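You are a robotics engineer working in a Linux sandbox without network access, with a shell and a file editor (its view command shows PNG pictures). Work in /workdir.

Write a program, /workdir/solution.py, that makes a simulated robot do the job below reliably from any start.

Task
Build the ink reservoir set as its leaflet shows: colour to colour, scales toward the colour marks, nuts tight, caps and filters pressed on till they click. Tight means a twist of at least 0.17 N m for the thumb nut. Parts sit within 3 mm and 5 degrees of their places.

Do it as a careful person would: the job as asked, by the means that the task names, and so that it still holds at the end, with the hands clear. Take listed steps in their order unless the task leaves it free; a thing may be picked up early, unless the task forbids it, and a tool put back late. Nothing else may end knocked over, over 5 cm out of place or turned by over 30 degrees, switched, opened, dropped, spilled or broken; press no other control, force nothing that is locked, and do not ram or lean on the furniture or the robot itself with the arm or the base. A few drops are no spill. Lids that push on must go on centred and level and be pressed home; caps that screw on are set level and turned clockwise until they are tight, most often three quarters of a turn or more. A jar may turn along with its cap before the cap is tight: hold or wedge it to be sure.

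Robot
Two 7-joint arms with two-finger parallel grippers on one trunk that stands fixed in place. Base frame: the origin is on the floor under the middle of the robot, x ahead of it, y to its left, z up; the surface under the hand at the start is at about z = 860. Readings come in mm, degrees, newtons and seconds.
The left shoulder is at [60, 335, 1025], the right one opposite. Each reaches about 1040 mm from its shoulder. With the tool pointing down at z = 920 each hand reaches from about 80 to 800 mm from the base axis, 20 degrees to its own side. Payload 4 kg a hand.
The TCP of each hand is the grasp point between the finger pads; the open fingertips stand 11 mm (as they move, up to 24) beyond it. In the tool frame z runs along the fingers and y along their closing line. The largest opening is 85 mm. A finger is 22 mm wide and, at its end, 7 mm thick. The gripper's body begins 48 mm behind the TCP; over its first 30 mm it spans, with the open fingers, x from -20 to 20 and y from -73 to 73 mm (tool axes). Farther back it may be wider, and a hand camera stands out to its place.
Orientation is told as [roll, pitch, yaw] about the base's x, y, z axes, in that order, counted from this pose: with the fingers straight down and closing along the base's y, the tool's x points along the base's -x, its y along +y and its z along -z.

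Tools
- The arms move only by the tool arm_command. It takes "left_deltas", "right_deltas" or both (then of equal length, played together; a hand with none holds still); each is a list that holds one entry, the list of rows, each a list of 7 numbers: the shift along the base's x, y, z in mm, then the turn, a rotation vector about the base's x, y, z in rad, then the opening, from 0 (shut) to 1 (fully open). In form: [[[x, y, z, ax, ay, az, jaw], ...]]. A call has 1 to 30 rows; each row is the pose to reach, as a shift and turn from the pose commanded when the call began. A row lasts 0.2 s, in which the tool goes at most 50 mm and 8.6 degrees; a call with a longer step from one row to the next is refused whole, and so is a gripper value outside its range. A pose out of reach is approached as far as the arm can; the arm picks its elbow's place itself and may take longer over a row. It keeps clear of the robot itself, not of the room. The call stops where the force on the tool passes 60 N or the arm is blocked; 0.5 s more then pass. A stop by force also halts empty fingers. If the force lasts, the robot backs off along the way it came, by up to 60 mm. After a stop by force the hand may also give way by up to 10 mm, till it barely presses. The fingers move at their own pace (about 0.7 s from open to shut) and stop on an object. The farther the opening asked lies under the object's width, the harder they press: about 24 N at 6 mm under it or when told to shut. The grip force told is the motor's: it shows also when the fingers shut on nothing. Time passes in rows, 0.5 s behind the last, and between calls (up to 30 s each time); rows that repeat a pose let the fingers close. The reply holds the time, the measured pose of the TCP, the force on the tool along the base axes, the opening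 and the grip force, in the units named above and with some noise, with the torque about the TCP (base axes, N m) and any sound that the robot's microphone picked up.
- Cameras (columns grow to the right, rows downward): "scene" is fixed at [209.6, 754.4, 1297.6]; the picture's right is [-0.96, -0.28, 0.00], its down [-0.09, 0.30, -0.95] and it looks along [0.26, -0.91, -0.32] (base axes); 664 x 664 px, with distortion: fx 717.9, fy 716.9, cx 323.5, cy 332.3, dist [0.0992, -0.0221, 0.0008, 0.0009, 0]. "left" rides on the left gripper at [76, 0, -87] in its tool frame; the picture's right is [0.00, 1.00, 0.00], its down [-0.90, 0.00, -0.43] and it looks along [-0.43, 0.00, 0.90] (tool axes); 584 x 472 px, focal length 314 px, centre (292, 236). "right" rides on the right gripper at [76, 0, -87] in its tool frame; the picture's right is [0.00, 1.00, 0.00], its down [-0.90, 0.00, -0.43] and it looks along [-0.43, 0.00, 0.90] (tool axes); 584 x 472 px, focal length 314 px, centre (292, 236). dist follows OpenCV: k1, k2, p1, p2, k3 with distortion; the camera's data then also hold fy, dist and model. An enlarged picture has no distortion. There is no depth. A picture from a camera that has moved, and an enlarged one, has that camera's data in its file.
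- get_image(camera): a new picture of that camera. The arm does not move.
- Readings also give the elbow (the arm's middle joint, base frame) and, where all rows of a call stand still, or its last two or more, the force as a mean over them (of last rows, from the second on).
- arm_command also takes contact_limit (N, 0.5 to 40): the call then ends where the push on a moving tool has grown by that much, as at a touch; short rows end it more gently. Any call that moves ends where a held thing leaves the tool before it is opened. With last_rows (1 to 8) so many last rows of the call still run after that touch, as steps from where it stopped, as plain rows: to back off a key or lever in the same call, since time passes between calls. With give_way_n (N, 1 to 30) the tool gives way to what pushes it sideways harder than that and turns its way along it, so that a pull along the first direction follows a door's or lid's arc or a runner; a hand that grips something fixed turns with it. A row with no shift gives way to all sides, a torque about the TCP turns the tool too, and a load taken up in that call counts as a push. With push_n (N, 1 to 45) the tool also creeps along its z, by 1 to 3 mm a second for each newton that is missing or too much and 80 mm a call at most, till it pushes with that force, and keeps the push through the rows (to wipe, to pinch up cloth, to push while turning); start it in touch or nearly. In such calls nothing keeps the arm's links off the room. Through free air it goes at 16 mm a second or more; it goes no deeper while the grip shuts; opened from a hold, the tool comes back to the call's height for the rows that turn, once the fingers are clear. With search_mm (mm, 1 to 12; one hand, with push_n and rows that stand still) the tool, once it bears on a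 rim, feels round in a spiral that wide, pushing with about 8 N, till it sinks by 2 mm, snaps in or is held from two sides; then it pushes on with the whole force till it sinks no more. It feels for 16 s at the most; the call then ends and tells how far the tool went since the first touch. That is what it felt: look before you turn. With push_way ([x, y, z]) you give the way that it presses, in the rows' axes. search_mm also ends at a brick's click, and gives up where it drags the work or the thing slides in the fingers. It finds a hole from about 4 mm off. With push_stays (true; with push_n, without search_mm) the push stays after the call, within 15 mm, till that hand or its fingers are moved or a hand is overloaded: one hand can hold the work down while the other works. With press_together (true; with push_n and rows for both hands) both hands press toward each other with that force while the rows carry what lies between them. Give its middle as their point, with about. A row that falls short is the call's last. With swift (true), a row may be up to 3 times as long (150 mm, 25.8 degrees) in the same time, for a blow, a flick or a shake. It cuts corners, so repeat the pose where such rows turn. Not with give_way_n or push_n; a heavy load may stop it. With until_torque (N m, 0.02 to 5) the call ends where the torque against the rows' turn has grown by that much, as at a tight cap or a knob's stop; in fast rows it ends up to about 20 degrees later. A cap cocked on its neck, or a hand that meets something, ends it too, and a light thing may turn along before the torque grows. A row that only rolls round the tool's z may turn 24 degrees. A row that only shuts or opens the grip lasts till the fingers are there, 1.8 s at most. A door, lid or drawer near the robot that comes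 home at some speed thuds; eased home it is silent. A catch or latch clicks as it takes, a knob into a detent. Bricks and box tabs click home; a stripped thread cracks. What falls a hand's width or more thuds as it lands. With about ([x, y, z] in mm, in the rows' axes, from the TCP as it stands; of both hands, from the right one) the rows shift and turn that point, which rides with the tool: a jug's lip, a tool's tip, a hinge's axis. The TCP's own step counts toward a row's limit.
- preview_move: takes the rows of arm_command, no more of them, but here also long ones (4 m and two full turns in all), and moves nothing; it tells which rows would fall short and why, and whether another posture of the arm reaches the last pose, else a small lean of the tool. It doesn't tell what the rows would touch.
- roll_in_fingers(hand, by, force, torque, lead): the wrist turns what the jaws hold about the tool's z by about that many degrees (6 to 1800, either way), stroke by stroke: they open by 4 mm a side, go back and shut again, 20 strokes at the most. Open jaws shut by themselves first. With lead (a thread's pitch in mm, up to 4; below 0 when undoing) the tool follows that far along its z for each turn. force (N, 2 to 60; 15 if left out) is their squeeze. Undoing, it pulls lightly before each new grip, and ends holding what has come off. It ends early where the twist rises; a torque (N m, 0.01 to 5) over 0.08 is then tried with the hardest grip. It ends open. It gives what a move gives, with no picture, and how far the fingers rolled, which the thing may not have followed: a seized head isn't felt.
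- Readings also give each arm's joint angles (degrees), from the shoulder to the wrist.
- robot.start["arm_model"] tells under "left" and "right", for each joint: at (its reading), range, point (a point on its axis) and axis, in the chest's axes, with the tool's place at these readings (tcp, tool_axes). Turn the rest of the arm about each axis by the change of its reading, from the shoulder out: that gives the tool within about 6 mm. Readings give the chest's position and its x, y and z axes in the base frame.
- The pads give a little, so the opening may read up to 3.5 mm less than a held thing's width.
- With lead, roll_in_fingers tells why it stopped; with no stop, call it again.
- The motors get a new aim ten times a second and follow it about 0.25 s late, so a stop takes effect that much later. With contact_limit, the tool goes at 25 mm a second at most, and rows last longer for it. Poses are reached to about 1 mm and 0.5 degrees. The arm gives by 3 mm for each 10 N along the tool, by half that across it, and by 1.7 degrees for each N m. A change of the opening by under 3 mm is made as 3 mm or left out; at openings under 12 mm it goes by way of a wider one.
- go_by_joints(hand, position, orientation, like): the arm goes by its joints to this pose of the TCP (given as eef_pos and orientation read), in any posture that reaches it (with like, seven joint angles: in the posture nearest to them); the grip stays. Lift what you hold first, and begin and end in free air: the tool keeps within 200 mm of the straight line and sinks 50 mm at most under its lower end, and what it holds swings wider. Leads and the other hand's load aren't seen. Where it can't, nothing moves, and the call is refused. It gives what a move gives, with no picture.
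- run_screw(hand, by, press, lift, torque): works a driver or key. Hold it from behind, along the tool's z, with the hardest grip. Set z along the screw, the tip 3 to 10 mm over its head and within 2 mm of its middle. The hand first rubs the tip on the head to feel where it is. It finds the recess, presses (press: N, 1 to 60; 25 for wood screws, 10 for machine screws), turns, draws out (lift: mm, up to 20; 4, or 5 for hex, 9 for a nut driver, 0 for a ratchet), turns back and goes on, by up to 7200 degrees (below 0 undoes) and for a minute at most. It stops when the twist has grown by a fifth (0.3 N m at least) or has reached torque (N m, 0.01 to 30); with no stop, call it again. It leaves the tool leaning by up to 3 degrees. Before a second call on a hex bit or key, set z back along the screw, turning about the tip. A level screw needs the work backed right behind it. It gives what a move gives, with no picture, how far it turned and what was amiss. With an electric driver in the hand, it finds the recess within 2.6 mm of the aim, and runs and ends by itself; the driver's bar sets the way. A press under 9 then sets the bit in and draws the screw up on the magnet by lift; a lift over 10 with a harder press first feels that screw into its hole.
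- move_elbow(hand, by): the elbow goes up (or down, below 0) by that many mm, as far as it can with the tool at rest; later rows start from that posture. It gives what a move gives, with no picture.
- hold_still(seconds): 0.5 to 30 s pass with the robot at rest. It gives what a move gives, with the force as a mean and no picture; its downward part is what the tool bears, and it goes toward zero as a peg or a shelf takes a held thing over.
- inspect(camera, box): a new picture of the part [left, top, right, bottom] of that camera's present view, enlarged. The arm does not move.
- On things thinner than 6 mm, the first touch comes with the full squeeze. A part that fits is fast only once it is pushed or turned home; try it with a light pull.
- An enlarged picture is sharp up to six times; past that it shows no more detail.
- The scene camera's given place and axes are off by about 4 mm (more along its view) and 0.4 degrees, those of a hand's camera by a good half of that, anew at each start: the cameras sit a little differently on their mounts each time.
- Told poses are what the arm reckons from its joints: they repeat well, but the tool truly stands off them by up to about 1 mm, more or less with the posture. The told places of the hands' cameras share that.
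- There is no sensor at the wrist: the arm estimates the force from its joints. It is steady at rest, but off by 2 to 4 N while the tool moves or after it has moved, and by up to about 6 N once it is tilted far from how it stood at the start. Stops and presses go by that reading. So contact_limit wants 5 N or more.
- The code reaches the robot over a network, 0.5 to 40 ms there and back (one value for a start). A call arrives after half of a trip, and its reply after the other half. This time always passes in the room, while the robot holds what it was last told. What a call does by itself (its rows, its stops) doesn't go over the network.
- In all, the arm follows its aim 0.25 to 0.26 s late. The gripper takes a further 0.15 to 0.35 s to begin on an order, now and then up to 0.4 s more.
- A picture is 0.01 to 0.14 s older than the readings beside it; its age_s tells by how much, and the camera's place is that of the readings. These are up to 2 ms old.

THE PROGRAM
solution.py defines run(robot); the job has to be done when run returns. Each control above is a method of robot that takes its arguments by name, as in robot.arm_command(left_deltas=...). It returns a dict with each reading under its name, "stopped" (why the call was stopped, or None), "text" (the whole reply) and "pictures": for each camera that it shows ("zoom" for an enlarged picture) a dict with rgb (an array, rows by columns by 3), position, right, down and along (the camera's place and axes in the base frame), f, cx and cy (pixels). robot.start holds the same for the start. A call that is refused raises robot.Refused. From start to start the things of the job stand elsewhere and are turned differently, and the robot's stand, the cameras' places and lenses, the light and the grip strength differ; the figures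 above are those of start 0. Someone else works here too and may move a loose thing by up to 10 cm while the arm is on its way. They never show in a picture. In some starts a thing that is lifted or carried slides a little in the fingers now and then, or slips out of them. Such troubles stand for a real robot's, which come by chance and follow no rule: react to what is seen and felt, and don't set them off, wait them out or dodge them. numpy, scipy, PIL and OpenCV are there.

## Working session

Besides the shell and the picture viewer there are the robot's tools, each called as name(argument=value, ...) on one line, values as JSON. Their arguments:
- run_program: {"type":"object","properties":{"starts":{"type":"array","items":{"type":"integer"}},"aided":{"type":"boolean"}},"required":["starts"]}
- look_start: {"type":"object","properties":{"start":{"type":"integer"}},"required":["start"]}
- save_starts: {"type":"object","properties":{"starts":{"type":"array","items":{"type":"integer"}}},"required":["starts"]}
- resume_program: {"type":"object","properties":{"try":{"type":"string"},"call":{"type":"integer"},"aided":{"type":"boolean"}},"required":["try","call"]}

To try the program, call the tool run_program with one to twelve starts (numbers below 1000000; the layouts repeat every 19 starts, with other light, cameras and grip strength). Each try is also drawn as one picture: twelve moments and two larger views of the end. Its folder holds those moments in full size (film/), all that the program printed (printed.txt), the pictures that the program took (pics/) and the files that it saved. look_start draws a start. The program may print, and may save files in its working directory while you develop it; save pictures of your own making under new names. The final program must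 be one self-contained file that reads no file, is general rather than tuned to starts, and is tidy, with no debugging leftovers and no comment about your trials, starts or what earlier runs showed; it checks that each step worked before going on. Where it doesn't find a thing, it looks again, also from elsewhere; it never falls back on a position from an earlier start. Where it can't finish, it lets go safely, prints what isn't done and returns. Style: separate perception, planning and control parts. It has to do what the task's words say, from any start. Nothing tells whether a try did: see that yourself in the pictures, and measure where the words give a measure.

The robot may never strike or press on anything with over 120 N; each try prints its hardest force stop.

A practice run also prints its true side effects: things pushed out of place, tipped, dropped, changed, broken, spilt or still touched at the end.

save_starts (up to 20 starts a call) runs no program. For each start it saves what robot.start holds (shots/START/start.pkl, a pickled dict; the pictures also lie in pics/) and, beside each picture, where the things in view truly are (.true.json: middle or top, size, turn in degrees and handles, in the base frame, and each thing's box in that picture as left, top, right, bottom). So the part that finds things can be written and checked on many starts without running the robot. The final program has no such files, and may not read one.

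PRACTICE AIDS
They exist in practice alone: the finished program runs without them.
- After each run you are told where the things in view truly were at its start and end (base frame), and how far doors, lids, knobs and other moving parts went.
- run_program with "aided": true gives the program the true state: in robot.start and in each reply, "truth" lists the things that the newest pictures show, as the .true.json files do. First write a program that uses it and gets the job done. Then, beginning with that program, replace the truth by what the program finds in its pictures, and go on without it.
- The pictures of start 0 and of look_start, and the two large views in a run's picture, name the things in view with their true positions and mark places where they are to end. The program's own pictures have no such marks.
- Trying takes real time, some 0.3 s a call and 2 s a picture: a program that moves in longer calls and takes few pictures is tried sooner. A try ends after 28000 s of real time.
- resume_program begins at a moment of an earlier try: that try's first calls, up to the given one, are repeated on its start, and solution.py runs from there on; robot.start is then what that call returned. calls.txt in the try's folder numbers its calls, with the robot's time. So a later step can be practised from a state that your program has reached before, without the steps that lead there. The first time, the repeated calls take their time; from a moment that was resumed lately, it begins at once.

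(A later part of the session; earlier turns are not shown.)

```bash
cd /workdir; ls; wc -l src/*.py dev/*.py; cat src/00_head.py src/10_geometry.py src/20_kit.py src/25_world.py
```

```text
dev
pics
runs
shots
solution.py
src
start0
    14 src/00_head.py
   220 src/10_geometry.py
   161 src/20_kit.py
    74 src/25_world.py
   155 src/30_vision.py
   269 src/35_finding.py
   326 src/40_planning.py
   132 src/50_control.py
   179 src/60_job.py
    33 dev/ba.py
    59 dev/base.py
    31 dev/colstat.py
    56 dev/dims.py
    24 dev/e1.py
    30 dev/e2.py
    25 dev/e3.py
    61 dev/e4.py
    29 dev/e5.py
    28 dev/e6.py
    33 dev/e7.py
    37 dev/e8.py
    25 dev/e9.py
    42 dev/hook_survey.py
    14 dev/lib.py
     6 dev/logsheet.py
    15 dev/m1.py
    18 dev/m2.py
     8 dev/m3.py
    10 dev/m4.py
     7 dev/ortho.py
    12 dev/sheet.py
     4 dev/show.py
    11 dev/t_carrier.py
  2148 total
"""Builds the ink reservoir set: seals, reservoirs, strap bar, nuts, caps, filters."""

from collections import namedtuple
from dataclasses import dataclass
from functools import lru_cache
from itertools import product

import cv2
import numpy as np
from numpy.lib.stride_tricks import sliding_window_view
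from scipy.ndimage import binary_fill_holes
from scipy.optimize import least_squares, linear_sum_assignment
from scipy.spatial.transform import Rotation

# ======================================================================================
# Geometry (millimetres and degrees; a pose is a 4 x 4 matrix)
# ======================================================================================

UP = np.array([0.0, 0.0, 1.0])


def frame(place=(0, 0, 0), yaw=0.0, roll=0.0, pitch=0.0):
    pose = np.eye(4)
    if yaw or roll or pitch:
        pose[:3, :3] = Rotation.from_euler("ZXY", [yaw, roll, pitch], degrees=True).as_matrix()
    pose[:3, 3] = place
    return pose


def nudge(step):
    """The pose of a shift (first three numbers) and a rotation vector in degrees."""
    pose = np.eye(4)
    pose[:3, :3] = Rotation.from_rotvec(step[3:], degrees=True).as_matrix()
    pose[:3, 3] = step[:3]
    return pose


def inverse(pose):
    return np.linalg.inv(pose)


def moved(pose, points):
    return np.asarray(points, float) @ pose[:3, :3].T + pose[:3, 3]


def shifted(pose, shift):
    return frame(shift) @ pose


def unit(vectors):
    return vectors / np.maximum(np.linalg.norm(vectors, axis=-1, keepdims=True), 1e-9)


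def angle_between(a, b):
    return np.degrees(np.arccos(np.clip(np.dot(unit(a), unit(b)), -1, 1)))


def wrapped(degrees):
    return (degrees + 180) % 360 - 180


def heading(vector):
    return np.degrees(np.arctan2(vector[1], vector[0]))


def lean(pose):
    return angle_between(pose[:3, 2], UP)


def steps(length, spacing, ends=False):
    """Evenly spread values between -1 and 1, about `spacing` apart on a line of that length."""
    count = max(int(round(length / spacing)), 1)
    return np.linspace(-1, 1, count + 1) if ends else (np.arange(count) + 0.5) * 2 / count - 1


def ramp(value, low, high):
    return np.clip((value - low) / (high - low), 0, 1)


Solid = namedtuple("Solid", "pose half round paint")


def box(x, y, z, paint=None):
    span = np.array([x, y, z], float)
    return Solid(frame(span.mean(1)), np.ptp(span, axis=1) / 2, False, paint)


def cylinder(diameter, z, paint=None, at=(0, 0)):
    half = np.array([diameter / 2, diameter / 2, (z[1] - z[0]) / 2])
    return Solid(frame([*at, (z[0] + z[1]) / 2]), half, True, paint)


def disc(diameter, z, paint=None, at=(0, 0)):
    """A hole or a patch on a face."""
    return cylinder(diameter, (z - 0.05, z + 0.05), paint, at)


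class Shape:
    """A union of boxes and cylinders."""

    def __init__(self, poses, half, is_round, paints):
        self.poses, self.half, self.round, self.paints = poses, half, is_round, paints

    @classmethod
    def of(cls, solids):
        return cls(np.array([s.pose for s in solids]).reshape(-1, 4, 4),
                   np.array([s.half for s in solids]).reshape(-1, 3),
                   np.array([s.round for s in solids], bool), np.array([s.paint for s in solids], object))

    def __iter__(self):
        return map(Solid, self.poses, self.half, self.round, self.paints)

    def __add__(self, other):
        return Shape(np.concatenate([self.poses, other.poses]), np.concatenate([self.half, other.half]),
                     np.concatenate([self.round, other.round]), np.concatenate([self.paints, other.paints]))

    def __getitem__(self, keep):
        return Shape(self.poses[keep], self.half[keep], self.round[keep], self.paints[keep])

    def at(self, pose):
        return Shape(pose @ self.poses, self.half, self.round, self.paints)

    def near(self, points, reach):
        """The solids that come within `reach` of any of the points."""
        return self[self._distances(np.reshape(points, (-1, 3))).min(1) < reach]

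    def _local(self, points):
        return (points[None] - self.poses[:, None, :3, 3]) @ self.poses[:, :3, :3]

    def _distances(self, points):
        local = self._local(points)
        x, y, z = np.moveaxis(np.abs(local) - self.half[:, None], -1, 0)
        is_round = self.round[:, None]
        radial = np.hypot(local[..., 0], local[..., 1]) - self.half[:, :1]
        x, y = np.where(is_round, radial, x), np.where(is_round, -1e3, y)
        outside = np.sqrt(np.maximum(x, 0) ** 2 + np.maximum(y, 0) ** 2 + np.maximum(z, 0) ** 2)
        return outside + np.minimum(np.maximum(np.maximum(x, y), z), 0)

    def distance(self, points):
        """Signed distance of each point from the shape."""
        return self._distances(points).min(0, initial=1e3)

    def hides(self, points, eye, grow=0.0):
        """For each point, whether the shape stands between it and the eye."""
        half = np.maximum(self.half + grow, 0.01)[:, None]
        start = self._local(points) / half
        way = self._local(eye[None]) / half - start
        way = np.where(np.abs(way) < 1e-9, 1e-9, way)
        enter = (-np.sign(way) - start) / way
        leave = (np.sign(way) - start) / way
        a = way[..., 0] ** 2 + way[..., 1] ** 2
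        b = (start[..., 0] * way[..., 0] + start[..., 1] * way[..., 1]) / a
        square = b ** 2 - (start[..., 0] ** 2 + start[..., 1] ** 2 - 1) / a
        root = np.sign(square) * np.sqrt(np.abs(square))
        is_round = self.round[:, None]
        first = np.where(is_round, -b - root, np.maximum(enter[..., 0], enter[..., 1]))
        last = np.where(is_round, -b + root, np.minimum(leave[..., 0], leave[..., 1]))
        first, last = np.maximum(first, enter[..., 2]), np.minimum(last, leave[..., 2])
        return ((first < last) & (last > 0) & (first < 1)).any(0)

    def outline(self, eye, spacing):
        """Points on the edges and silhouettes that face the eye, and their directions."""
        points, tangents = [], []
        for solid, seen_from in zip(self, self._local(eye[None])[:, 0]):
            edges = _cylinder_edges if solid.round else _box_edges
            for where, way in edges(solid.half, seen_from / solid.half, spacing):
                points.append(moved(solid.pose, where * solid.half))
                tangents.append((np.broadcast_to(way, where.shape) * solid.half) @ solid.pose[:3, :3].T)
        return np.concatenate(points), unit(np.concatenate(tangents))

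    def skin(self, spacing, ends=False):
        """Points all over the faces, their outward normals and their paints."""
        points, normals, paints = [], [], []
        for solid in self:
            for where, out in (_cylinder_faces if solid.round else _box_faces)(solid.half, spacing, ends):
                points.append(moved(solid.pose, where * solid.half))
                normals.append(np.broadcast_to(out, where.shape) @ solid.pose[:3, :3].T)
                paints += [solid.paint] * len(where)
        return np.concatenate(points), np.concatenate(normals), np.array(paints, object)

    def corners(self):
        """For each solid, points whose hull is the solid."""
        cube = np.array(list(product((-1, 1), repeat=3)))
        drum = np.concatenate([_circle(16, -1), _circle(16, 1)])
        return [moved(s.pose, (drum if s.round else cube) * s.half) for s in self]


NOTHING = Shape.of([])


def _circle(count, z):
    angles = np.arange(count) * 2 * np.pi / count
    return np.stack([np.cos(angles), np.sin(angles), np.full(count, float(z))], 1)


def _box_edges(half, eye, spacing):
    for along in range(3):
        a, b = (along + 1) % 3, (along + 2) % 3
        for side_a, side_b in product((-1, 1), repeat=2):
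            if side_a * eye[a] > 1 or side_b * eye[b] > 1:
                run = steps(2 * half[along], spacing)
                where = np.empty((len(run), 3))
                where[:, along], where[:, a], where[:, b] = run, side_a, side_b
                yield where, np.eye(3)[along]


def _cylinder_edges(half, eye, spacing):
    thin = half[2] < 0.1
    for end in (np.sign(eye[2]),) if thin else (-1, 1):
        rim = _circle(max(int(2 * np.pi * half[0] / spacing), 12), end)
        rim = rim[(end * eye[2] > 1) | (rim[:, :2] @ eye[:2] > 1)]
        yield rim, np.cross(UP, rim)
    if not thin and np.hypot(*eye[:2]) > 1:
        for side in (-1, 1):
            angle = np.arctan2(eye[1], eye[0]) + side * np.arccos(1 / np.hypot(*eye[:2]))
            run = steps(2 * half[2], spacing / max(np.hypot(*unit(eye * half)[:2]), 0.05))
            yield np.outer(run, UP) + [np.cos(angle), np.sin(angle), 0], UP


def _box_faces(half, spacing, ends):
    for axis, side in product(range(3), (-1, 1)):
        runs = [[side] if i == axis else steps(2 * half[i], spacing, ends) for i in range(3)]
        yield np.stack(np.meshgrid(*runs), -1).reshape(-1, 3), side * np.eye(3)[axis]


def _cylinder_faces(half, spacing, ends):
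    for end in (-1, 1):
        for radius in (steps(half[0], spacing) + 1) / 2:
            count = max(int(2 * np.pi * radius * half[0] / spacing), 3)
            yield _circle(count, end) * [radius, radius, 1], end * UP
    if half[2] > 0.1:
        for z in steps(2 * half[2], spacing, ends):
            ring = _circle(max(int(2 * np.pi * half[0] / spacing), 6), z)
            yield ring, ring * [1, 1, 0]
# ======================================================================================
# The set's parts and the robot's hand
# ======================================================================================

INKS = ("black", "blue", "pink", "yellow")

# The carrier's frame lies on the floor of its bays, in their middle, with the colour marks
# toward -x. A part's frame lies in the middle of its foot, with z up.
BAYS = (75.0, 25.0, -25.0, -75.0)
POSTS = ((4.0, 116.0), (4.0, -116.0))
SHOULDER, BAR_TOP, STUD_TIP, THREAD = 72.0, 80.0, 92.0, 6.0
NECK, VENT = (-16.5, 0.0), (20.0, 0.0)
CAP_SEAT, FILTER_SEAT = 72.0, 81.0
TRAY_FLOOR, TABLE_TOP = -5.0, -11.0
TRAY_X, TRAY_Y = (-183.0, 67.0), (-310.0, 310.0)
BAR_RESTS_X, BAR_RESTS_TOP = -143.0, 3.0
TABLE_HEIGHT = 860.0


@lru_cache(None)
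def carrier_shape():
    solids = [box((-40, 40), (-129.6, 129.6), (TRAY_FLOOR, 0), "black")]
    for y in BAYS:
        solids.append(cylinder(8, (0, 8), None, (0, y)))
        for side in (-1, 1):
            solids.append(box(side * np.array([29.1, 31.3]), (y - 23.3, y + 23.3), (0, 15.7), "black"))
            solids.append(box((-29.1, 29.1), y + side * np.array([21.1, 23.3]), (0, 15.7), "black"))
    for post in POSTS:
        solids += [cylinder(13.8, (0, SHOULDER), None, post), cylinder(6, (SHOULDER, STUD_TIP - 0.6), None, post)]
    return Shape.of(solids)


@lru_cache(None)
def fixture_shape():
    """The tray's rim, the bar's rests and the carrier's stops, in the carrier's frame."""
    rim = (TABLE_TOP, TABLE_TOP + 10)
    solids = []
    for side, x, y in zip((-1, 1), TRAY_X, TRAY_Y):
        solids += [box((x, x - 4 * side), TRAY_Y, rim), box(TRAY_X, (y, y - 4 * side), rim),
                   box(BAR_RESTS_X + np.array([-15, 15]), side * np.array([66, 74]), (TRAY_FLOOR, BAR_RESTS_TOP)),
                   box((-45, 45), side * np.array([130.5, 135]), (TRAY_FLOOR, 2))]
        solids += [box((x, x * 1.11), side * np.array([116, 131]), (TRAY_FLOOR, 2)) for x in (-40.5, 40.5)]
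    return Shape.of(solids)


@lru_cache(None)
def ground_shape():
    return Shape.of([box((-400, 400), (-900, 900), (TABLE_TOP - 100, TABLE_TOP)),
                  box(TRAY_X, TRAY_Y, (TABLE_TOP - 50, TRAY_FLOOR))])


@lru_cache(None)
def keep_out_shape():
    """Room left to the leaflets behind the tray and to whatever lies beside it."""
    beside = [box((-260, 200), side * np.array([350, 700]), (TABLE_TOP, TABLE_TOP + 50)) for side in (-1, 1)]
    return Shape.of(beside + [box((143, 400), (-900, 900), (45, 100)), box((160, 400), (-900, 900), (45, 380))])


def build_seal(paint):
    return [cylinder(18, (0, 9.9), paint), disc(8.9, 9.9), disc(8.9, 0)]


def build_reservoir(paint):
    return [box((-27.6, 27.6), (-19.6, 19.6), (0.4, 71.4), paint),
            cylinder(16.3, (71.4, 79.6), paint, NECK), disc(13.2, 79.6, "black", NECK),
            cylinder(10, (71.4, 81), paint, VENT), cylinder(6.2, (81, 87.5), "white", VENT)]


def build_bar(paint):
    holes = [disc(7.8, z, None, (0, y)) for _, y in POSTS for z in (0, 8)]
    return [box((-7.9, 7.9), (-125.5, 125.5), (0, 8), paint)] + holes


def build_nut(paint):
    return [cylinder(24.3, (0, 14.1), paint), disc(6.4, 14.1), disc(6.4, 0)]


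def build_cap(paint):
    return [cylinder(20.9, (0, 13.8), paint), disc(16.5, 0)]


def build_filter(paint):
    return [cylinder(17.8, (11.2, 19.9), paint), cylinder(12.4, (0, 11.2), paint),
            disc(13.2, 19.9, "white"), disc(6, 0)]


@dataclass(frozen=True)
class Kind:
    """A kind of part: its build, how the fingers take it and how it goes home."""
    name: str
    build: object
    size: tuple
    band: tuple             # the stretch of its axis that the pads may hold
    covers: tuple           # how much of that stretch they may cover, best first
    entry: float            # how far above its seat it first meets its counterpart
    push: float             # newtons that take it home
    round: bool = True
    reversible: bool = False
    clicks: bool = False


SEAL = Kind("port seal", build_seal, (18, 18, 10), (0, 10), (7.8, 6.8, 5.8, 4.8), 16, 12, reversible=True)
RESERVOIR = Kind("reservoir", build_reservoir, (56, 40, 72), (0, 72), (28, 20, 14), 16, 10, round=False)
BAR = Kind("strap bar", build_bar, (16, 252, 8), (0, 8), (6.5, 5, 3.5), 20, 10, round=False, reversible=True)
NUT = Kind("thumb nut", build_nut, (24, 24, 14), (0, 14), (11, 9, 7.5, 6), 6, 6, reversible=True)
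CAP = Kind("filler cap", build_cap, (21, 21, 14), (0, 14), (10.5, 9, 7.5, 6), 8, 17, clicks=True)
FILTER = Kind("vent filter", build_filter, (18, 18, 20), (11, 20), (12, 9, 7, 5.5), 7, 17, clicks=True)


@lru_cache(None)
def part_shape(kind, paint):
    return Shape.of(kind.build(paint))


@dataclass(eq=False)
class Part:
    kind: Kind
    paint: str
    pose: object = None
    held: bool = False
    fitted: bool = False

    @property
    def shape(self):
        return part_shape(self.kind, self.paint)

    @property
    def middle(self):
        return moved(self.pose, UP * self.kind.size[2] / 2)

    def __str__(self):
        return f"{self.paint} {self.kind.name}" if self.paint in INKS else self.kind.name


FULL_OPENING = 85.0
CAMERA_MOUNT = np.array([[0, -0.9026, -0.4305, 76], [1, 0, 0, 0], [0, -0.4305, 0.9026, -87], [0, 0, 0, 1]])
CAMERA_FOCAL, CAMERA_SIZE = 314.0, np.array([584, 472])


def fingertip(opening):
    """How far the fingertips stand beyond the tool's centre point."""
    return float(np.interp(opening, [21, 30, 42, 56, 70, 85], [24.3, 23.7, 22.3, 20.2, 16.4, 11]))


@lru_cache(None)
def finger_shape(opening):
    """The fingers in the tool's frame, for a whole number of millimetres of opening."""
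    tip, solids = fingertip(opening), []
    for side in (-1, 1):
        for half_width, outward, z in ((11, (0, 7), (tip - 38, tip)), (7.5, (7, 13.5), (tip - 38, tip - 5)),
                                       (14, (3, 22), (tip - 50, tip - 34)), (20, (0, 33), (-64, tip - 44))):
            solids.append(box((-half_width, half_width), side * (opening / 2 + np.array(outward)), z))
    return Shape.of(solids)


@lru_cache(None)
def wrist_shape():
    return Shape.of([box((-20, 20), (-73, 73), (-100, -52)), cylinder(78, (-150, -84)), cylinder(94, (-360, -140)),
                  box((66, 102), (-14, 14), (-118, -82)), box((30, 80), (-8, 8), (-135, -100)),
                  box((-54, -30), (-20, 20), (-123, -82)), box((30, 84), (-48, 48), (-172, -133))])

# ======================================================================================
# What is known of the bench
# ======================================================================================

Scenery = namedtuple("Scenery", "things ground blanket low_blanket")


class World:
    def __init__(self, carrier):
        self.tray = self.carrier = carrier
        self.bays = {}
        self.parts = ([Part(SEAL, "orange") for _ in BAYS] + [Part(BAR, "white")] + [Part(NUT, "brass") for _ in POSTS]
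                      + [Part(kind, ink) for kind in (RESERVOIR, CAP, FILTER) for ink in INKS])

    def of_kind(self, kind):
        return [part for part in self.parts if part.kind is kind]

    def reservoir(self, ink):
        return next(part for part in self.of_kind(RESERVOIR) if part.paint == ink)

    def missing(self):
        return [part for part in self.parts if part.pose is None and not part.held]

    def loose(self):
        return [part for part in self.parts if part.pose is not None and not part.fitted]

    def move_carrier(self, pose):
        for part in self.parts:
            if part.fitted:
                part.pose = pose @ inverse(self.carrier) @ part.pose
        self.carrier = pose

    def things(self, without=()):
        shapes = [part.shape.at(part.pose) for part in self.parts if part.pose is not None and part not in without]
        shape = sum(shapes, fixture_shape().at(self.tray) + (NOTHING if "carrier" in without else
                                                             carrier_shape().at(self.carrier)))
        return shape[shape.half[:, 2] > 0.1]

    def scenery(self, without=()):
        """What the hands must keep clear of; the blankets cover things that may stand unseen."""
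        high, low = (Shape.of([box((-300, 200), (-420, 420), (TABLE_TOP, top))]).at(self.tray) for top in (95, 6))
        return Scenery(self.things(without) + keep_out_shape().at(self.tray), ground_shape().at(self.tray), high, low)

    def levels(self):
        """The heights at which a loose part can lie."""
        tops = [TRAY_FLOOR, TABLE_TOP, 0.0]
        tops += [BAR_RESTS_TOP]
        tops += [SHOULDER] if any(part.fitted for part in self.of_kind(RESERVOIR)) else []
        return self.carrier[2, 3] + np.array(tops)

    def bears(self, shape, without):
        """Whether a part of this placed shape rests on something without being sunk in anything."""
        points, normals, _ = shape[shape.half[:, 2] > 0.1].skin(4)
        gaps = (self.things(without) + ground_shape().at(self.tray)).distance(points)
        return gaps.min() > -3.5 and gaps[normals[:, 2] < -0.5].min() < 2

    def seat(self, part, slot):
        """Where the part belongs: in the bay, on the post or on the reservoir that `slot` names."""
        if part.kind in (CAP, FILTER):
            place = (*NECK, CAP_SEAT) if part.kind is CAP else (*VENT, FILTER_SEAT)
            return self.reservoir(slot).pose @ frame(place)
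        if part.kind is BAR:
            return self.carrier @ frame((POSTS[0][0], 0, SHOULDER))
        if part.kind is NUT:
            return self.carrier @ frame((*POSTS[slot], BAR_TOP + THREAD))
        return self.carrier @ frame((0, self.bays[slot], 0))

    def spare_spots(self):
        """Places on the table in front of the tray where a part can be put down, roomiest first."""
        spots = [self.tray @ frame((x, y, TABLE_TOP)) for x in (-250, -300) for y in (0, 90, -90, 180, -180)]
        room = self.things().distance(np.array([spot[:3, 3] for spot in spots]))
        order = np.argsort([-min(r, 65) + abs(spot[1, 3]) / 40 for r, spot in zip(room, spots)])
        return [spots[i] for i in order[:2]]
```

```bash
cd /workdir; cat src/30_vision.py src/35_finding.py
```

```text
# ======================================================================================
# Perception: pictures, and shapes fitted to them
# ======================================================================================

class View:
    """A picture with its camera (pose: x to the right, y down, z along the view)."""

    def __init__(self, image, camera, focal, centre, hand):
        self.image, self.camera, self.focal, self.centre = image, camera, focal, np.asarray(centre, float)
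        self.hand = hand
        self.eye = camera[:3, 3]
        self.size = np.array(image.shape[1::-1])

    def local(self, points):
        return (np.asarray(points, float) - self.eye) @ self.camera[:3, :3]

    def project(self, points):
        local = self.local(points)
        return local[..., :2] / np.maximum(local[..., 2:], 1.0) * self.focal + self.centre

    def scale(self, points):
        """Pixels to the millimetre at these points."""
        return self.focal / np.maximum(self.local(points)[..., 2], 1.0)

    def contains(self, points, border=2):
        pixels = self.project(points)
        return ((pixels >= border) & (pixels < self.size - 1 - border)).all(-1)

    def on_level(self, pixel, z):
        """The point at height z that shows at this pixel."""
        ray = self.camera[:3, :3] @ [*((np.asarray(pixel) - self.centre) / self.focal), 1]
        return self.eye + ray * (z - self.eye[2]) / min(ray[2], -0.05)

    def sample(self, pixels):
        flat = np.asarray(pixels, np.float32).reshape(len(pixels), -1, 2)
        values = cv2.remap(self.image, flat, None, cv2.INTER_LINEAR, borderMode=cv2.BORDER_REPLICATE)
        return values.reshape(*np.shape(pixels)[:-1], 3)

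    def reduced(self, point, grain):
        """The same view with pixels no finer than `grain` millimetres at the point."""
        factor = min(1 / (grain * self.scale(point)), 1.0)
        image = cv2.resize(self.image, None, fx=factor, fy=factor, interpolation=cv2.INTER_AREA)
        return View(image, self.camera, self.focal * factor, (self.centre + 0.5) * factor - 0.5, self.hand)

    def shows(self, points, shape, others):
        """Which of these points on the shape are hidden neither by itself nor by anything else."""
        start = points + 0.7 * unit(self.eye - points)
        seen = self.contains(points) & ~self.hand.hides(start, self.eye, 1.0)
        seen[seen] &= ~(shape + others).hides(start[seen], self.eye, -0.15)
        return seen

    def outline(self, shape, others, spacing):
        """The shape's visible edge points, their pixels and the edges' normals in the picture."""
        points, tangents = shape.outline(self.eye, spacing)
        seen = self.shows(points, shape, others)
        points, tangents = points[seen], tangents[seen]
        pixels = self.project(points)
        return points, pixels, unit((self.project(points + tangents) - pixels)[:, ::-1] * [1, -1])

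    def silhouette(self, shape, margin=0.0):
        mask = np.zeros(self.image.shape[:2], np.uint8)
        for corners in shape.corners():
            if self.local(corners)[:, 2].min() > 5:
                hull = cv2.convexHull(np.round(self.project(corners)).astype(np.int32))
                cv2.fillConvexPoly(mask, hull, 1)
                cv2.polylines(mask, [hull], True, 1, max(int(2 * margin * self.scale(corners.mean(0))), 1))
        return mask > 0


Matches = namedtuple("Matches", "view points targets normals weights misses")


def match_edges(view, shape, others, reach, spacing):
    """Pairs the shape's outline with the strongest picture edges within `reach` millimetres."""
    points, pixels, normals = view.outline(shape, others, spacing)
    if len(points) == 0:
        return Matches(view, points, pixels, normals, np.zeros(0), np.zeros(0))
    scale = view.scale(points)
    reach = max(reach * np.median(scale), 2.0)
    offsets = np.arange(-np.ceil(reach) - 2, np.ceil(reach) + 2.5)
    line = pixels[:, None] + offsets[:, None] * normals[:, None]
    along = normals[:, None, ::-1] * [1, -1]
    profile = sum(view.sample(line + side * along) for side in (-1.2, 0, 1.2)) / 3
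    slope = np.linalg.norm(profile[:, 2:] - profile[:, :-2], axis=-1)
    before, here, after = slope[:, :-2], slope[:, 1:-1], slope[:, 2:]
    contrast = here / (profile[:, 2:-2].mean(-1) + 40)
    strength = contrast ** 2 / (contrast ** 2 + 0.08 ** 2) * ((here >= before) & (here > after))
    best = np.argmax(strength * contrast ** 0.25 * np.exp(-(offsets[2:-2] / reach) ** 2), 1)
    at = np.arange(len(best)), best
    offset = offsets[2:-2][best] + np.clip(
        (after[at] - before[at]) / np.maximum(4 * here[at] - 2 * before[at] - 2 * after[at], 1e-6), -0.5, 0.5)
    return Matches(view, points, pixels + offset[:, None] * normals, normals, strength[at], offset / scale)


Fit = namedtuple("Fit", "pose support matches")


def fit_shape(views, shape, pose, freedom, others=NOTHING, axes=None, reaches=(2, 1.4, 1, 0.7, 0.5, 0.5)):
    """Moves the shape until its outline lies on the pictures' edges.

    `freedom` is how far it may be off: three shifts and three turns along `axes`
    (the base's if left out). The support is the share of the outline that found an edge.
    """
    axes = np.eye(3) if axes is None else axes
    freedom = np.asarray(freedom, float)
    spacing = max(shape.half.max() / 25, 1.0)
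    total = np.zeros(6)
    for reach in reaches:
        placed = shape.at(pose)
        pivot = placed.poses[0, :3, 3]
        found = [match_edges(view, placed, others, reach, spacing) for view in views]
        slopes, misses, weights = [], [], []
        for match in found:
            view = match.view
            rays = (match.targets - view.centre) / view.focal
            across = np.c_[match.normals, -(match.normals * rays).sum(1)] @ view.camera[:3, :3].T
            slopes.append(np.c_[across @ axes, np.radians(np.cross(match.points - pivot, across) @ axes)])
            misses.append(match.misses)
            weights.append(match.weights)
        slopes, misses, weights = np.concatenate(slopes) * freedom, np.concatenate(misses), np.concatenate(weights)
        if len(misses) < 8:
            return Fit(pose, 0.0, found)
        step = np.zeros(6)
        for _ in range(4):
            trust = weights / (1 + ((misses - slopes @ step) / (0.4 * reach)) ** 2) / 0.4 ** 2
            step = np.linalg.solve(slopes.T * trust @ slopes + np.eye(6), slopes.T * trust @ misses - total)
        total += step
        step = (step * freedom).reshape(2, 3) @ axes.T
        pose = frame(pivot) @ nudge(step.ravel()) @ frame(-pivot) @ pose
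    tolerance = 0.35 + 0.5 / np.mean([view.scale(pivot) for view in views])
    return Fit(pose, float(np.mean(weights * np.exp(-(misses / tolerance) ** 2))), found)


def calibrate_mount(fits):
    """The camera's error on its mount, and the carrier's pose, from fits of the carrier in several views."""
    start = frame(np.median([fit.pose[:3, 3] for fit in fits], 0), heading(fits[0].pose[:3, 0]))
    on_table = abs(start[2, 3] + TABLE_TOP - TABLE_HEIGHT) < 8
    if on_table:
        start[2, 3] = TABLE_HEIGHT - TABLE_TOP
    spread = np.array([2.5, 2.5, 2.5, 0.3, 0.3, 0.3, 10, 10, 0.3 if on_table else 10, 0.01, 0.01, 3])

    def misses(guess):
        mount, pose = nudge(guess[:6] * spread[:6]), start @ nudge(guess[6:] * spread[6:])
        parts = [guess]
        for fit in fits:
            for view, points, targets, normals, weights, _ in fit.matches:
                local = moved(inverse(view.camera @ mount) @ pose @ inverse(fit.pose), points)
                seen = view.local(points)
                error = (local[:, :2] - seen[:, :2] / seen[:, 2:] * local[:, 2:]) * normals
                parts.append(error.sum(1) * np.sqrt(weights / max(weights.sum(), 20)) / 0.15)
        return np.concatenate(parts)

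    best = least_squares(misses, np.zeros(12)).x * spread
    return nudge(best[:6]), start @ nudge(best[6:])

# ======================================================================================
# Perception: finding the carrier and the parts
# ======================================================================================

SURE, LIKELY = 0.55, 0.36


def paint_maps(image):
    """For each paint, how well each pixel's colour suits it (0 to 1)."""
    hue, saturation, value = cv2.split(cv2.cvtColor(image / 255, cv2.COLOR_RGB2HSV))
    usual = np.median(value[::4, ::4])

    def tinted(centre, width, least):
        return (ramp(np.abs(wrapped(hue - centre)), width + 8, width) * ramp(saturation, least - 0.16, least)
                * ramp(value, 0.06, 0.14))

    grey = ramp(saturation, 0.26, 0.14)
    return {"orange": tinted(12, 9, 0.54), "pink": tinted(335, 15, 0.36), "blue": tinted(205, 16, 0.36),
            "yellow": tinted(55, 9, 0.5), "brass": tinted(42, 8, 0.6),
            "black": np.maximum(grey * ramp(value, 0.65, 0.45), ramp(value, 0.22, 0.12)),
            "white": grey * ramp(value / min(usual, 0.7), 0.8, 1.1)}


class Scanner:
    """Slides a shape's outline and paints over a coarse copy of a picture."""

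    DIRECTIONS = 8

    def __init__(self, view, point, grain):
        self.view, self.grain = view.reduced(point, grain), grain
        image = self.view.image
        dx, dy = (cv2.Sobel(image, -1, *order) / (4 * image.mean(-1, keepdims=True) + 160) for order in ((1, 0), (0, 1)))
        angles = np.arange(self.DIRECTIONS) * np.pi / self.DIRECTIONS
        slopes = np.array([np.linalg.norm(dx * np.cos(a) + dy * np.sin(a), axis=-1) for a in angles])
        slopes = np.maximum(slopes - 0.7 * np.roll(slopes, self.DIRECTIONS // 2, 0), 0)
        self.paints = paint_maps(image)
        self.layers = np.array([*(slopes ** 2 / (slopes ** 2 + 0.12 ** 2)), *self.paints.values()], np.float32)
        self.padded = {}

    def _slide(self, layers, pixels, span):
        if span not in self.padded:
            padded = np.pad(self.layers, ((0, 0), (span, span), (span, span)))
            self.padded[span] = sliding_window_view(padded, (2 * span + 1,) * 2, (1, 2))
        columns, rows = np.round(pixels).astype(int).T
        return self.padded[span][layers, rows, columns].mean(0)

    def agreement(self, shape, others, span=0):
        """How well the picture's colours suit the shape's paints, for each shift; None if it is hidden."""
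        points, normals, paints = shape.skin(max(shape.half.max() / 9, 2.0))
        facing = (normals * unit(self.view.eye - points)).sum(1) > 0.25
        points, paints = (points + 0.03 * normals)[facing], paints[facing]
        seen = ~shape.hides(points, self.view.eye) & self.view.shows(points, NOTHING, others)
        total, weight = 0.0, 0.0
        for index, paint in enumerate(self.paints):
            chosen = seen & (paints == paint)
            if chosen.any():
                share = np.sqrt(chosen.sum())
                total += share * self._slide(self.DIRECTIONS + index, self.view.project(points[chosen]), span)
                weight += share
        return total / weight if seen.sum() > 0.15 * len(seen) and weight else None

    def scan(self, shape, pose, others, reach):
        """The best score within `reach` millimetres of the pose, and the pose moved there."""
        placed = shape.at(pose)
        anchor = placed.poses[0, :3, 3]
        span = int(reach / self.grain)
        points, pixels, normals = self.view.outline(placed, others, max(shape.half.max() / 14, 1.5))
        paint = self.agreement(placed, others, span)
        if len(points) < 15 or paint is None:
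            return 0.0, pose
        directions = np.round(np.arctan2(normals[:, 1], normals[:, 0]) / np.pi * self.DIRECTIONS).astype(int)
        scores = self._slide(directions % self.DIRECTIONS, pixels, span) * (0.3 + 0.7 * paint)
        row, column = np.unravel_index(np.argmax(scores), scores.shape)
        found = self.view.on_level(self.view.project(anchor) + [column - span, row - span], anchor[2])
        return float(scores[row, column]), shifted(pose, found - anchor)


Sighting = namedtuple("Sighting", "score rank pose")
UNSEEN = Sighting(0.0, 0.0, None)


def rate(scanner, shape, fit, others):
    """Scores a fit by its edges and colours; the rank also counts how much outline it explains."""
    paint = scanner.agreement(shape.at(fit.pose), others)
    count = len(fit.matches[0].points)
    if paint is None or count < 25:
        return UNSEEN
    score = fit.support * (0.35 + 0.65 * min(paint.item() / 0.8, 1))
    return Sighting(score, score * count ** 0.3, fit.pose)


def blob_peaks(mask, least):
    """The middles of the mask's blobs with their inner radii (pixels), largest first."""
    mask = binary_fill_holes(cv2.morphologyEx(mask.astype(np.uint8), cv2.MORPH_CLOSE, np.ones((3, 3), np.uint8)))
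    depth = cv2.distanceTransform(mask.astype(np.uint8), cv2.DIST_L2, 5)
    while True:
        _, radius, _, pixel = cv2.minMaxLoc(depth)
        if radius < least:
            return
        yield np.array(pixel, float), radius
        cv2.circle(depth, pixel, int(1.5 * radius + 9), 0, -1)


def find_carrier(view):
    """The carrier's pose in a picture of the bench, as a sighting."""
    floor = TABLE_HEIGHT - TABLE_TOP
    scanner = Scanner(view, view.on_level(view.centre, floor), 1.3)
    small = scanner.view
    dark = (scanner.paints["black"] > 0.4) & ~small.silhouette(small.hand, 3)
    seeds = [small.on_level(pixel, floor) for pixel, _ in blob_peaks(dark, 9)]
    seeds = [seed for seed in seeds if 350 < seed[0] < 800 and abs(seed[1]) < 350][:10]
    shape, best = carrier_shape(), UNSEEN
    scans = [scanner.scan(shape, frame(seed, yaw), NOTHING, 70) for seed in seeds for yaw in (0, -5, 5, -10, 10)]
    for _, rough in sorted(scans, key=lambda scan: -scan[0])[:3]:
        _, rough = max((scanner.scan(shape, rough @ frame((0, y, 0), yaw), NOTHING, 12)
                        for y in (0, -50, 50) for yaw in (0, -2, 2)), key=lambda scan: scan[0])
        fit = fit_shape([view], shape, rough, (3, 3, 3, 0, 0, 2), reaches=(3, 2, 2, 1.5))
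        best = max(best, rate(scanner, shape, fit, NOTHING), key=lambda sighting: sighting.rank)
    return best


def refit_carrier(view, pose, others):
    """The carrier's fit in a view whose camera may be a few millimetres off."""
    scanner = Scanner(view, pose[:3, 3], 0.7)
    _, rough = max((scanner.scan(carrier_shape(), shifted(pose, UP * z), others, 9) for z in (0, -4, 4)),
                   key=lambda scan: scan[0])
    return fit_shape([view], carrier_shape(), rough, (3, 3, 3, 0.4, 0.4, 1), others)


def grey_gains(fits):
    """The colour gains that make the carrier's plastic grey."""
    points, normals, paints = carrier_shape().skin(6)
    points = points[(normals[:, 2] > 0.9) & (paints == "black")]
    colours = []
    for fit in fits:
        view, placed = fit.matches[0].view, moved(fit.pose, points)
        colours.append(view.sample(view.project(placed[view.shows(placed, carrier_shape().at(fit.pose), NOTHING)])))
    colours = np.concatenate(colours)
    tint = np.median(colours / colours.mean(1, keepdims=True), 0)
    return (tint.max() / tint).astype(np.float32) ** 1.0 * np.float32(tint[1] / tint.max())


def read_marks(view, carrier):
    """How well each bay's colour mark suits each ink."""
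    paints, votes = paint_maps(view.image), np.zeros((len(BAYS), len(INKS)))
    for bay, y in enumerate(BAYS):
        points = moved(carrier, [(-31.6, y + side * run, z) for side in (-1, 1) for run in (9, 11, 13) for z in (6, 8, 10)])
        points = points[view.shows(points, carrier_shape().at(carrier), NOTHING)]
        if len(points) and -unit(view.eye - points[0]) @ carrier[:3, 0] > 0.25:
            columns, rows = np.round(view.project(points)).astype(int).T
            votes[bay] = [paints[ink][rows, columns].sum() / 18 for ink in INKS]
    return votes


def resting_turns(kind):
    """The ways a part can lie: the usual ones, then the rest, as (turn, whether it lies square)."""
    if kind is BAR:
        return [(frame(), True)], [(frame(yaw=yaw), False) for yaw in range(-88, 92, 4)]
    if not kind.round:
        yaws = range(0, 360, 12)
        return ([(frame(yaw=yaw), True) for yaw in yaws],
                [(frame(yaw=yaw) @ frame(pitch=90) @ frame(yaw=spin), True) for yaw in yaws for spin in (0, 90, 180, 270)])
    usual = [(frame(), True)] + [(frame(pitch=180), True)] * (not kind.reversible)
    fallen = 105 if kind is not FILTER else 76
    rest = [(frame(yaw=yaw, pitch=20), False) for yaw in range(0, 360, 60)]
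    return usual, rest + [(frame(yaw=yaw, pitch=min(fallen, 90)), False) for yaw in range(0, 360, 20)]


def laid(part, turn, view, pixel, level):
    """The part turned so, resting on this level, with its middle showing at the pixel."""
    middle = moved(turn, UP * part.kind.size[2] / 2)
    foot = np.concatenate(part.shape.at(turn).corners())[:, 2].min()
    return shifted(turn, view.on_level(pixel, level + middle[2] - foot) - middle)


def refine(view, scanner, part, pose, square, others):
    turn = 6 * (not part.kind.round or lean(pose) % 180 > 1)
    freedom = (3, 3, 0.4, 0, 0, turn) if square else (3, 3, 2.5, 8, 8, turn)
    sighting = rate(scanner, part.shape, fit_shape([view], part.shape, pose, freedom, others), others)
    return sighting if square else sighting._replace(rank=0.88 * sighting.rank)


def locate(view, part, pixel, reach, world, usual_only=False):
    """The best sighting of the part about this pixel."""
    others = world.things(without=[part])
    point = view.on_level(pixel, world.carrier[2, 3])
    others = others.near([point, (point + view.eye) / 2], 110 + max(part.kind.size) / 2)
    scanner = Scanner(view, point, 0.6 if part.kind.round else 1.2)
    best = UNSEEN
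    for turns in resting_turns(part.kind)[:1 if usual_only else 2]:
        scans = []
        for level in world.levels():
            trial = laid(part, world.tray @ frame(-world.tray[:3, 3] @ world.tray[:3, :3]) @ turns[0][0], view, pixel, level)
            if level > world.carrier[2, 3] - 1 and not world.bears(part.shape.at(trial), [part]):
                continue
            for turn, square in turns:
                score, pose = scanner.scan(part.shape, laid(part, turn, view, pixel, level), others, reach)
                scans.append((score, pose, square))
        scans.sort(key=lambda scan: -scan[0])
        plausible = (scan for scan in scans[:24] if scan[0] > 0.1
                     and (not scan[2] or world.bears(part.shape.at(scan[1]), [part])))
        for _, (_, pose, square) in zip(range(4), plausible):
            best = max(best, refine(view, scanner, part, pose, square, others), key=lambda sighting: sighting.rank)
        if best.score > SURE:
            break
    return best._replace(pose=upright_if_reversible(part, best.pose)) if best.score else best


def upright_if_reversible(part, pose):
    if part.kind.reversible and lean(pose) > 90:
        return pose @ frame(UP * part.kind.size[2], pitch=180)
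    return pose


def track(view, part, world):
    """The part's sighting at or near the place where it is thought to be."""
    others = world.things(without=[part]).near([part.middle, (part.middle + view.eye) / 2], 200)
    scanner = Scanner(view, part.middle, 0.6 if part.kind.round else 1.2)
    _, pose = scanner.scan(part.shape, part.pose, others, 4)
    square = np.abs(part.pose[2, :3]).max() > 0.9999
    sighting = refine(view, scanner, part, pose, square, others)
    if sighting.score > SURE:
        return sighting
    return max(sighting, locate(view, part, view.project(part.middle), 10, world), key=lambda found: found.rank)


def looks_absent(scanner, part, world):
    """Whether the part's colours are not where it should show in a whole picture."""
    if not scanner.view.contains(part.middle, 25):
        return False
    paint = scanner.agreement(part.shape.at(part.pose), world.things(without=[part]), 2)
    return paint is not None and paint.max() < 0.3


def unexplained(scanner, world, paint, large):
    """Points above blobs of this paint that no known thing accounts for."""
    view, floor = scanner.view, world.carrier[2, 3]
    known = view.silhouette(world.things()[2 * 0:], 1.5) | view.silhouette(view.hand, 2)
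    mask = scanner.paints[paint] > 0.45
    if paint == "brass":
        mask |= scanner.paints["yellow"] > 0.45
    for pixel, radius in blob_peaks(mask & ~known, 1.9):
        point = view.on_level(pixel, floor + (35 if large else 4))
        x, y, _ = moved(inverse(world.tray), point)
        size = radius / view.scale(point)
        if TRAY_X[0] - 170 < x < TRAY_X[1] + 110 and abs(y) < TRAY_Y[1] + 70 and (size > 11 if large else size < 22):
            yield point


def fit_held(view, part, tool, held, width):
    """The pose of the held part in the tool's frame, as a sighting."""
    shape = part.shape
    if part.kind is SEAL:
        squash = min(width / SEAL.size[0], 1)
        shape = Shape(shape.poses, shape.half * [1, 1, 1], shape.round, shape.paints)
    start = tool @ held
    scanner = Scanner(view, start[:3, 3], 0.5 if part.kind.round else 1.0)
    middle = moved(held, UP * part.kind.band[1])
    freedom = (2, 0.6, 1.5, 0.5, 5, 0.5)
    best = rate(scanner, shape, fit_shape([view], shape, start, freedom, axes=tool[:3, :3]), NOTHING)
    if best.score < SURE:
        slips = [tool @ frame(middle + [0, 0, z], pitch=pitch) @ frame(-middle) @ held
                 for z in (0, -4, 4, 8) for pitch in (0, -10, 10, -20, 20, -32, 32)]
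        scans = sorted((scanner.scan(shape, slip, NOTHING, 9) for slip in slips), key=lambda scan: -scan[0])
        for _, pose in scans[:4]:
            found = rate(scanner, shape, fit_shape([view], shape, pose, (2, 0.6, 3, 0.5, 8, 0.5), axes=tool[:3, :3]), NOTHING)
            best = max(best, found._replace(rank=0.85 * found.rank), key=lambda sighting: sighting.rank)
    return best._replace(pose=inverse(tool) @ best.pose) if best.score else best
```

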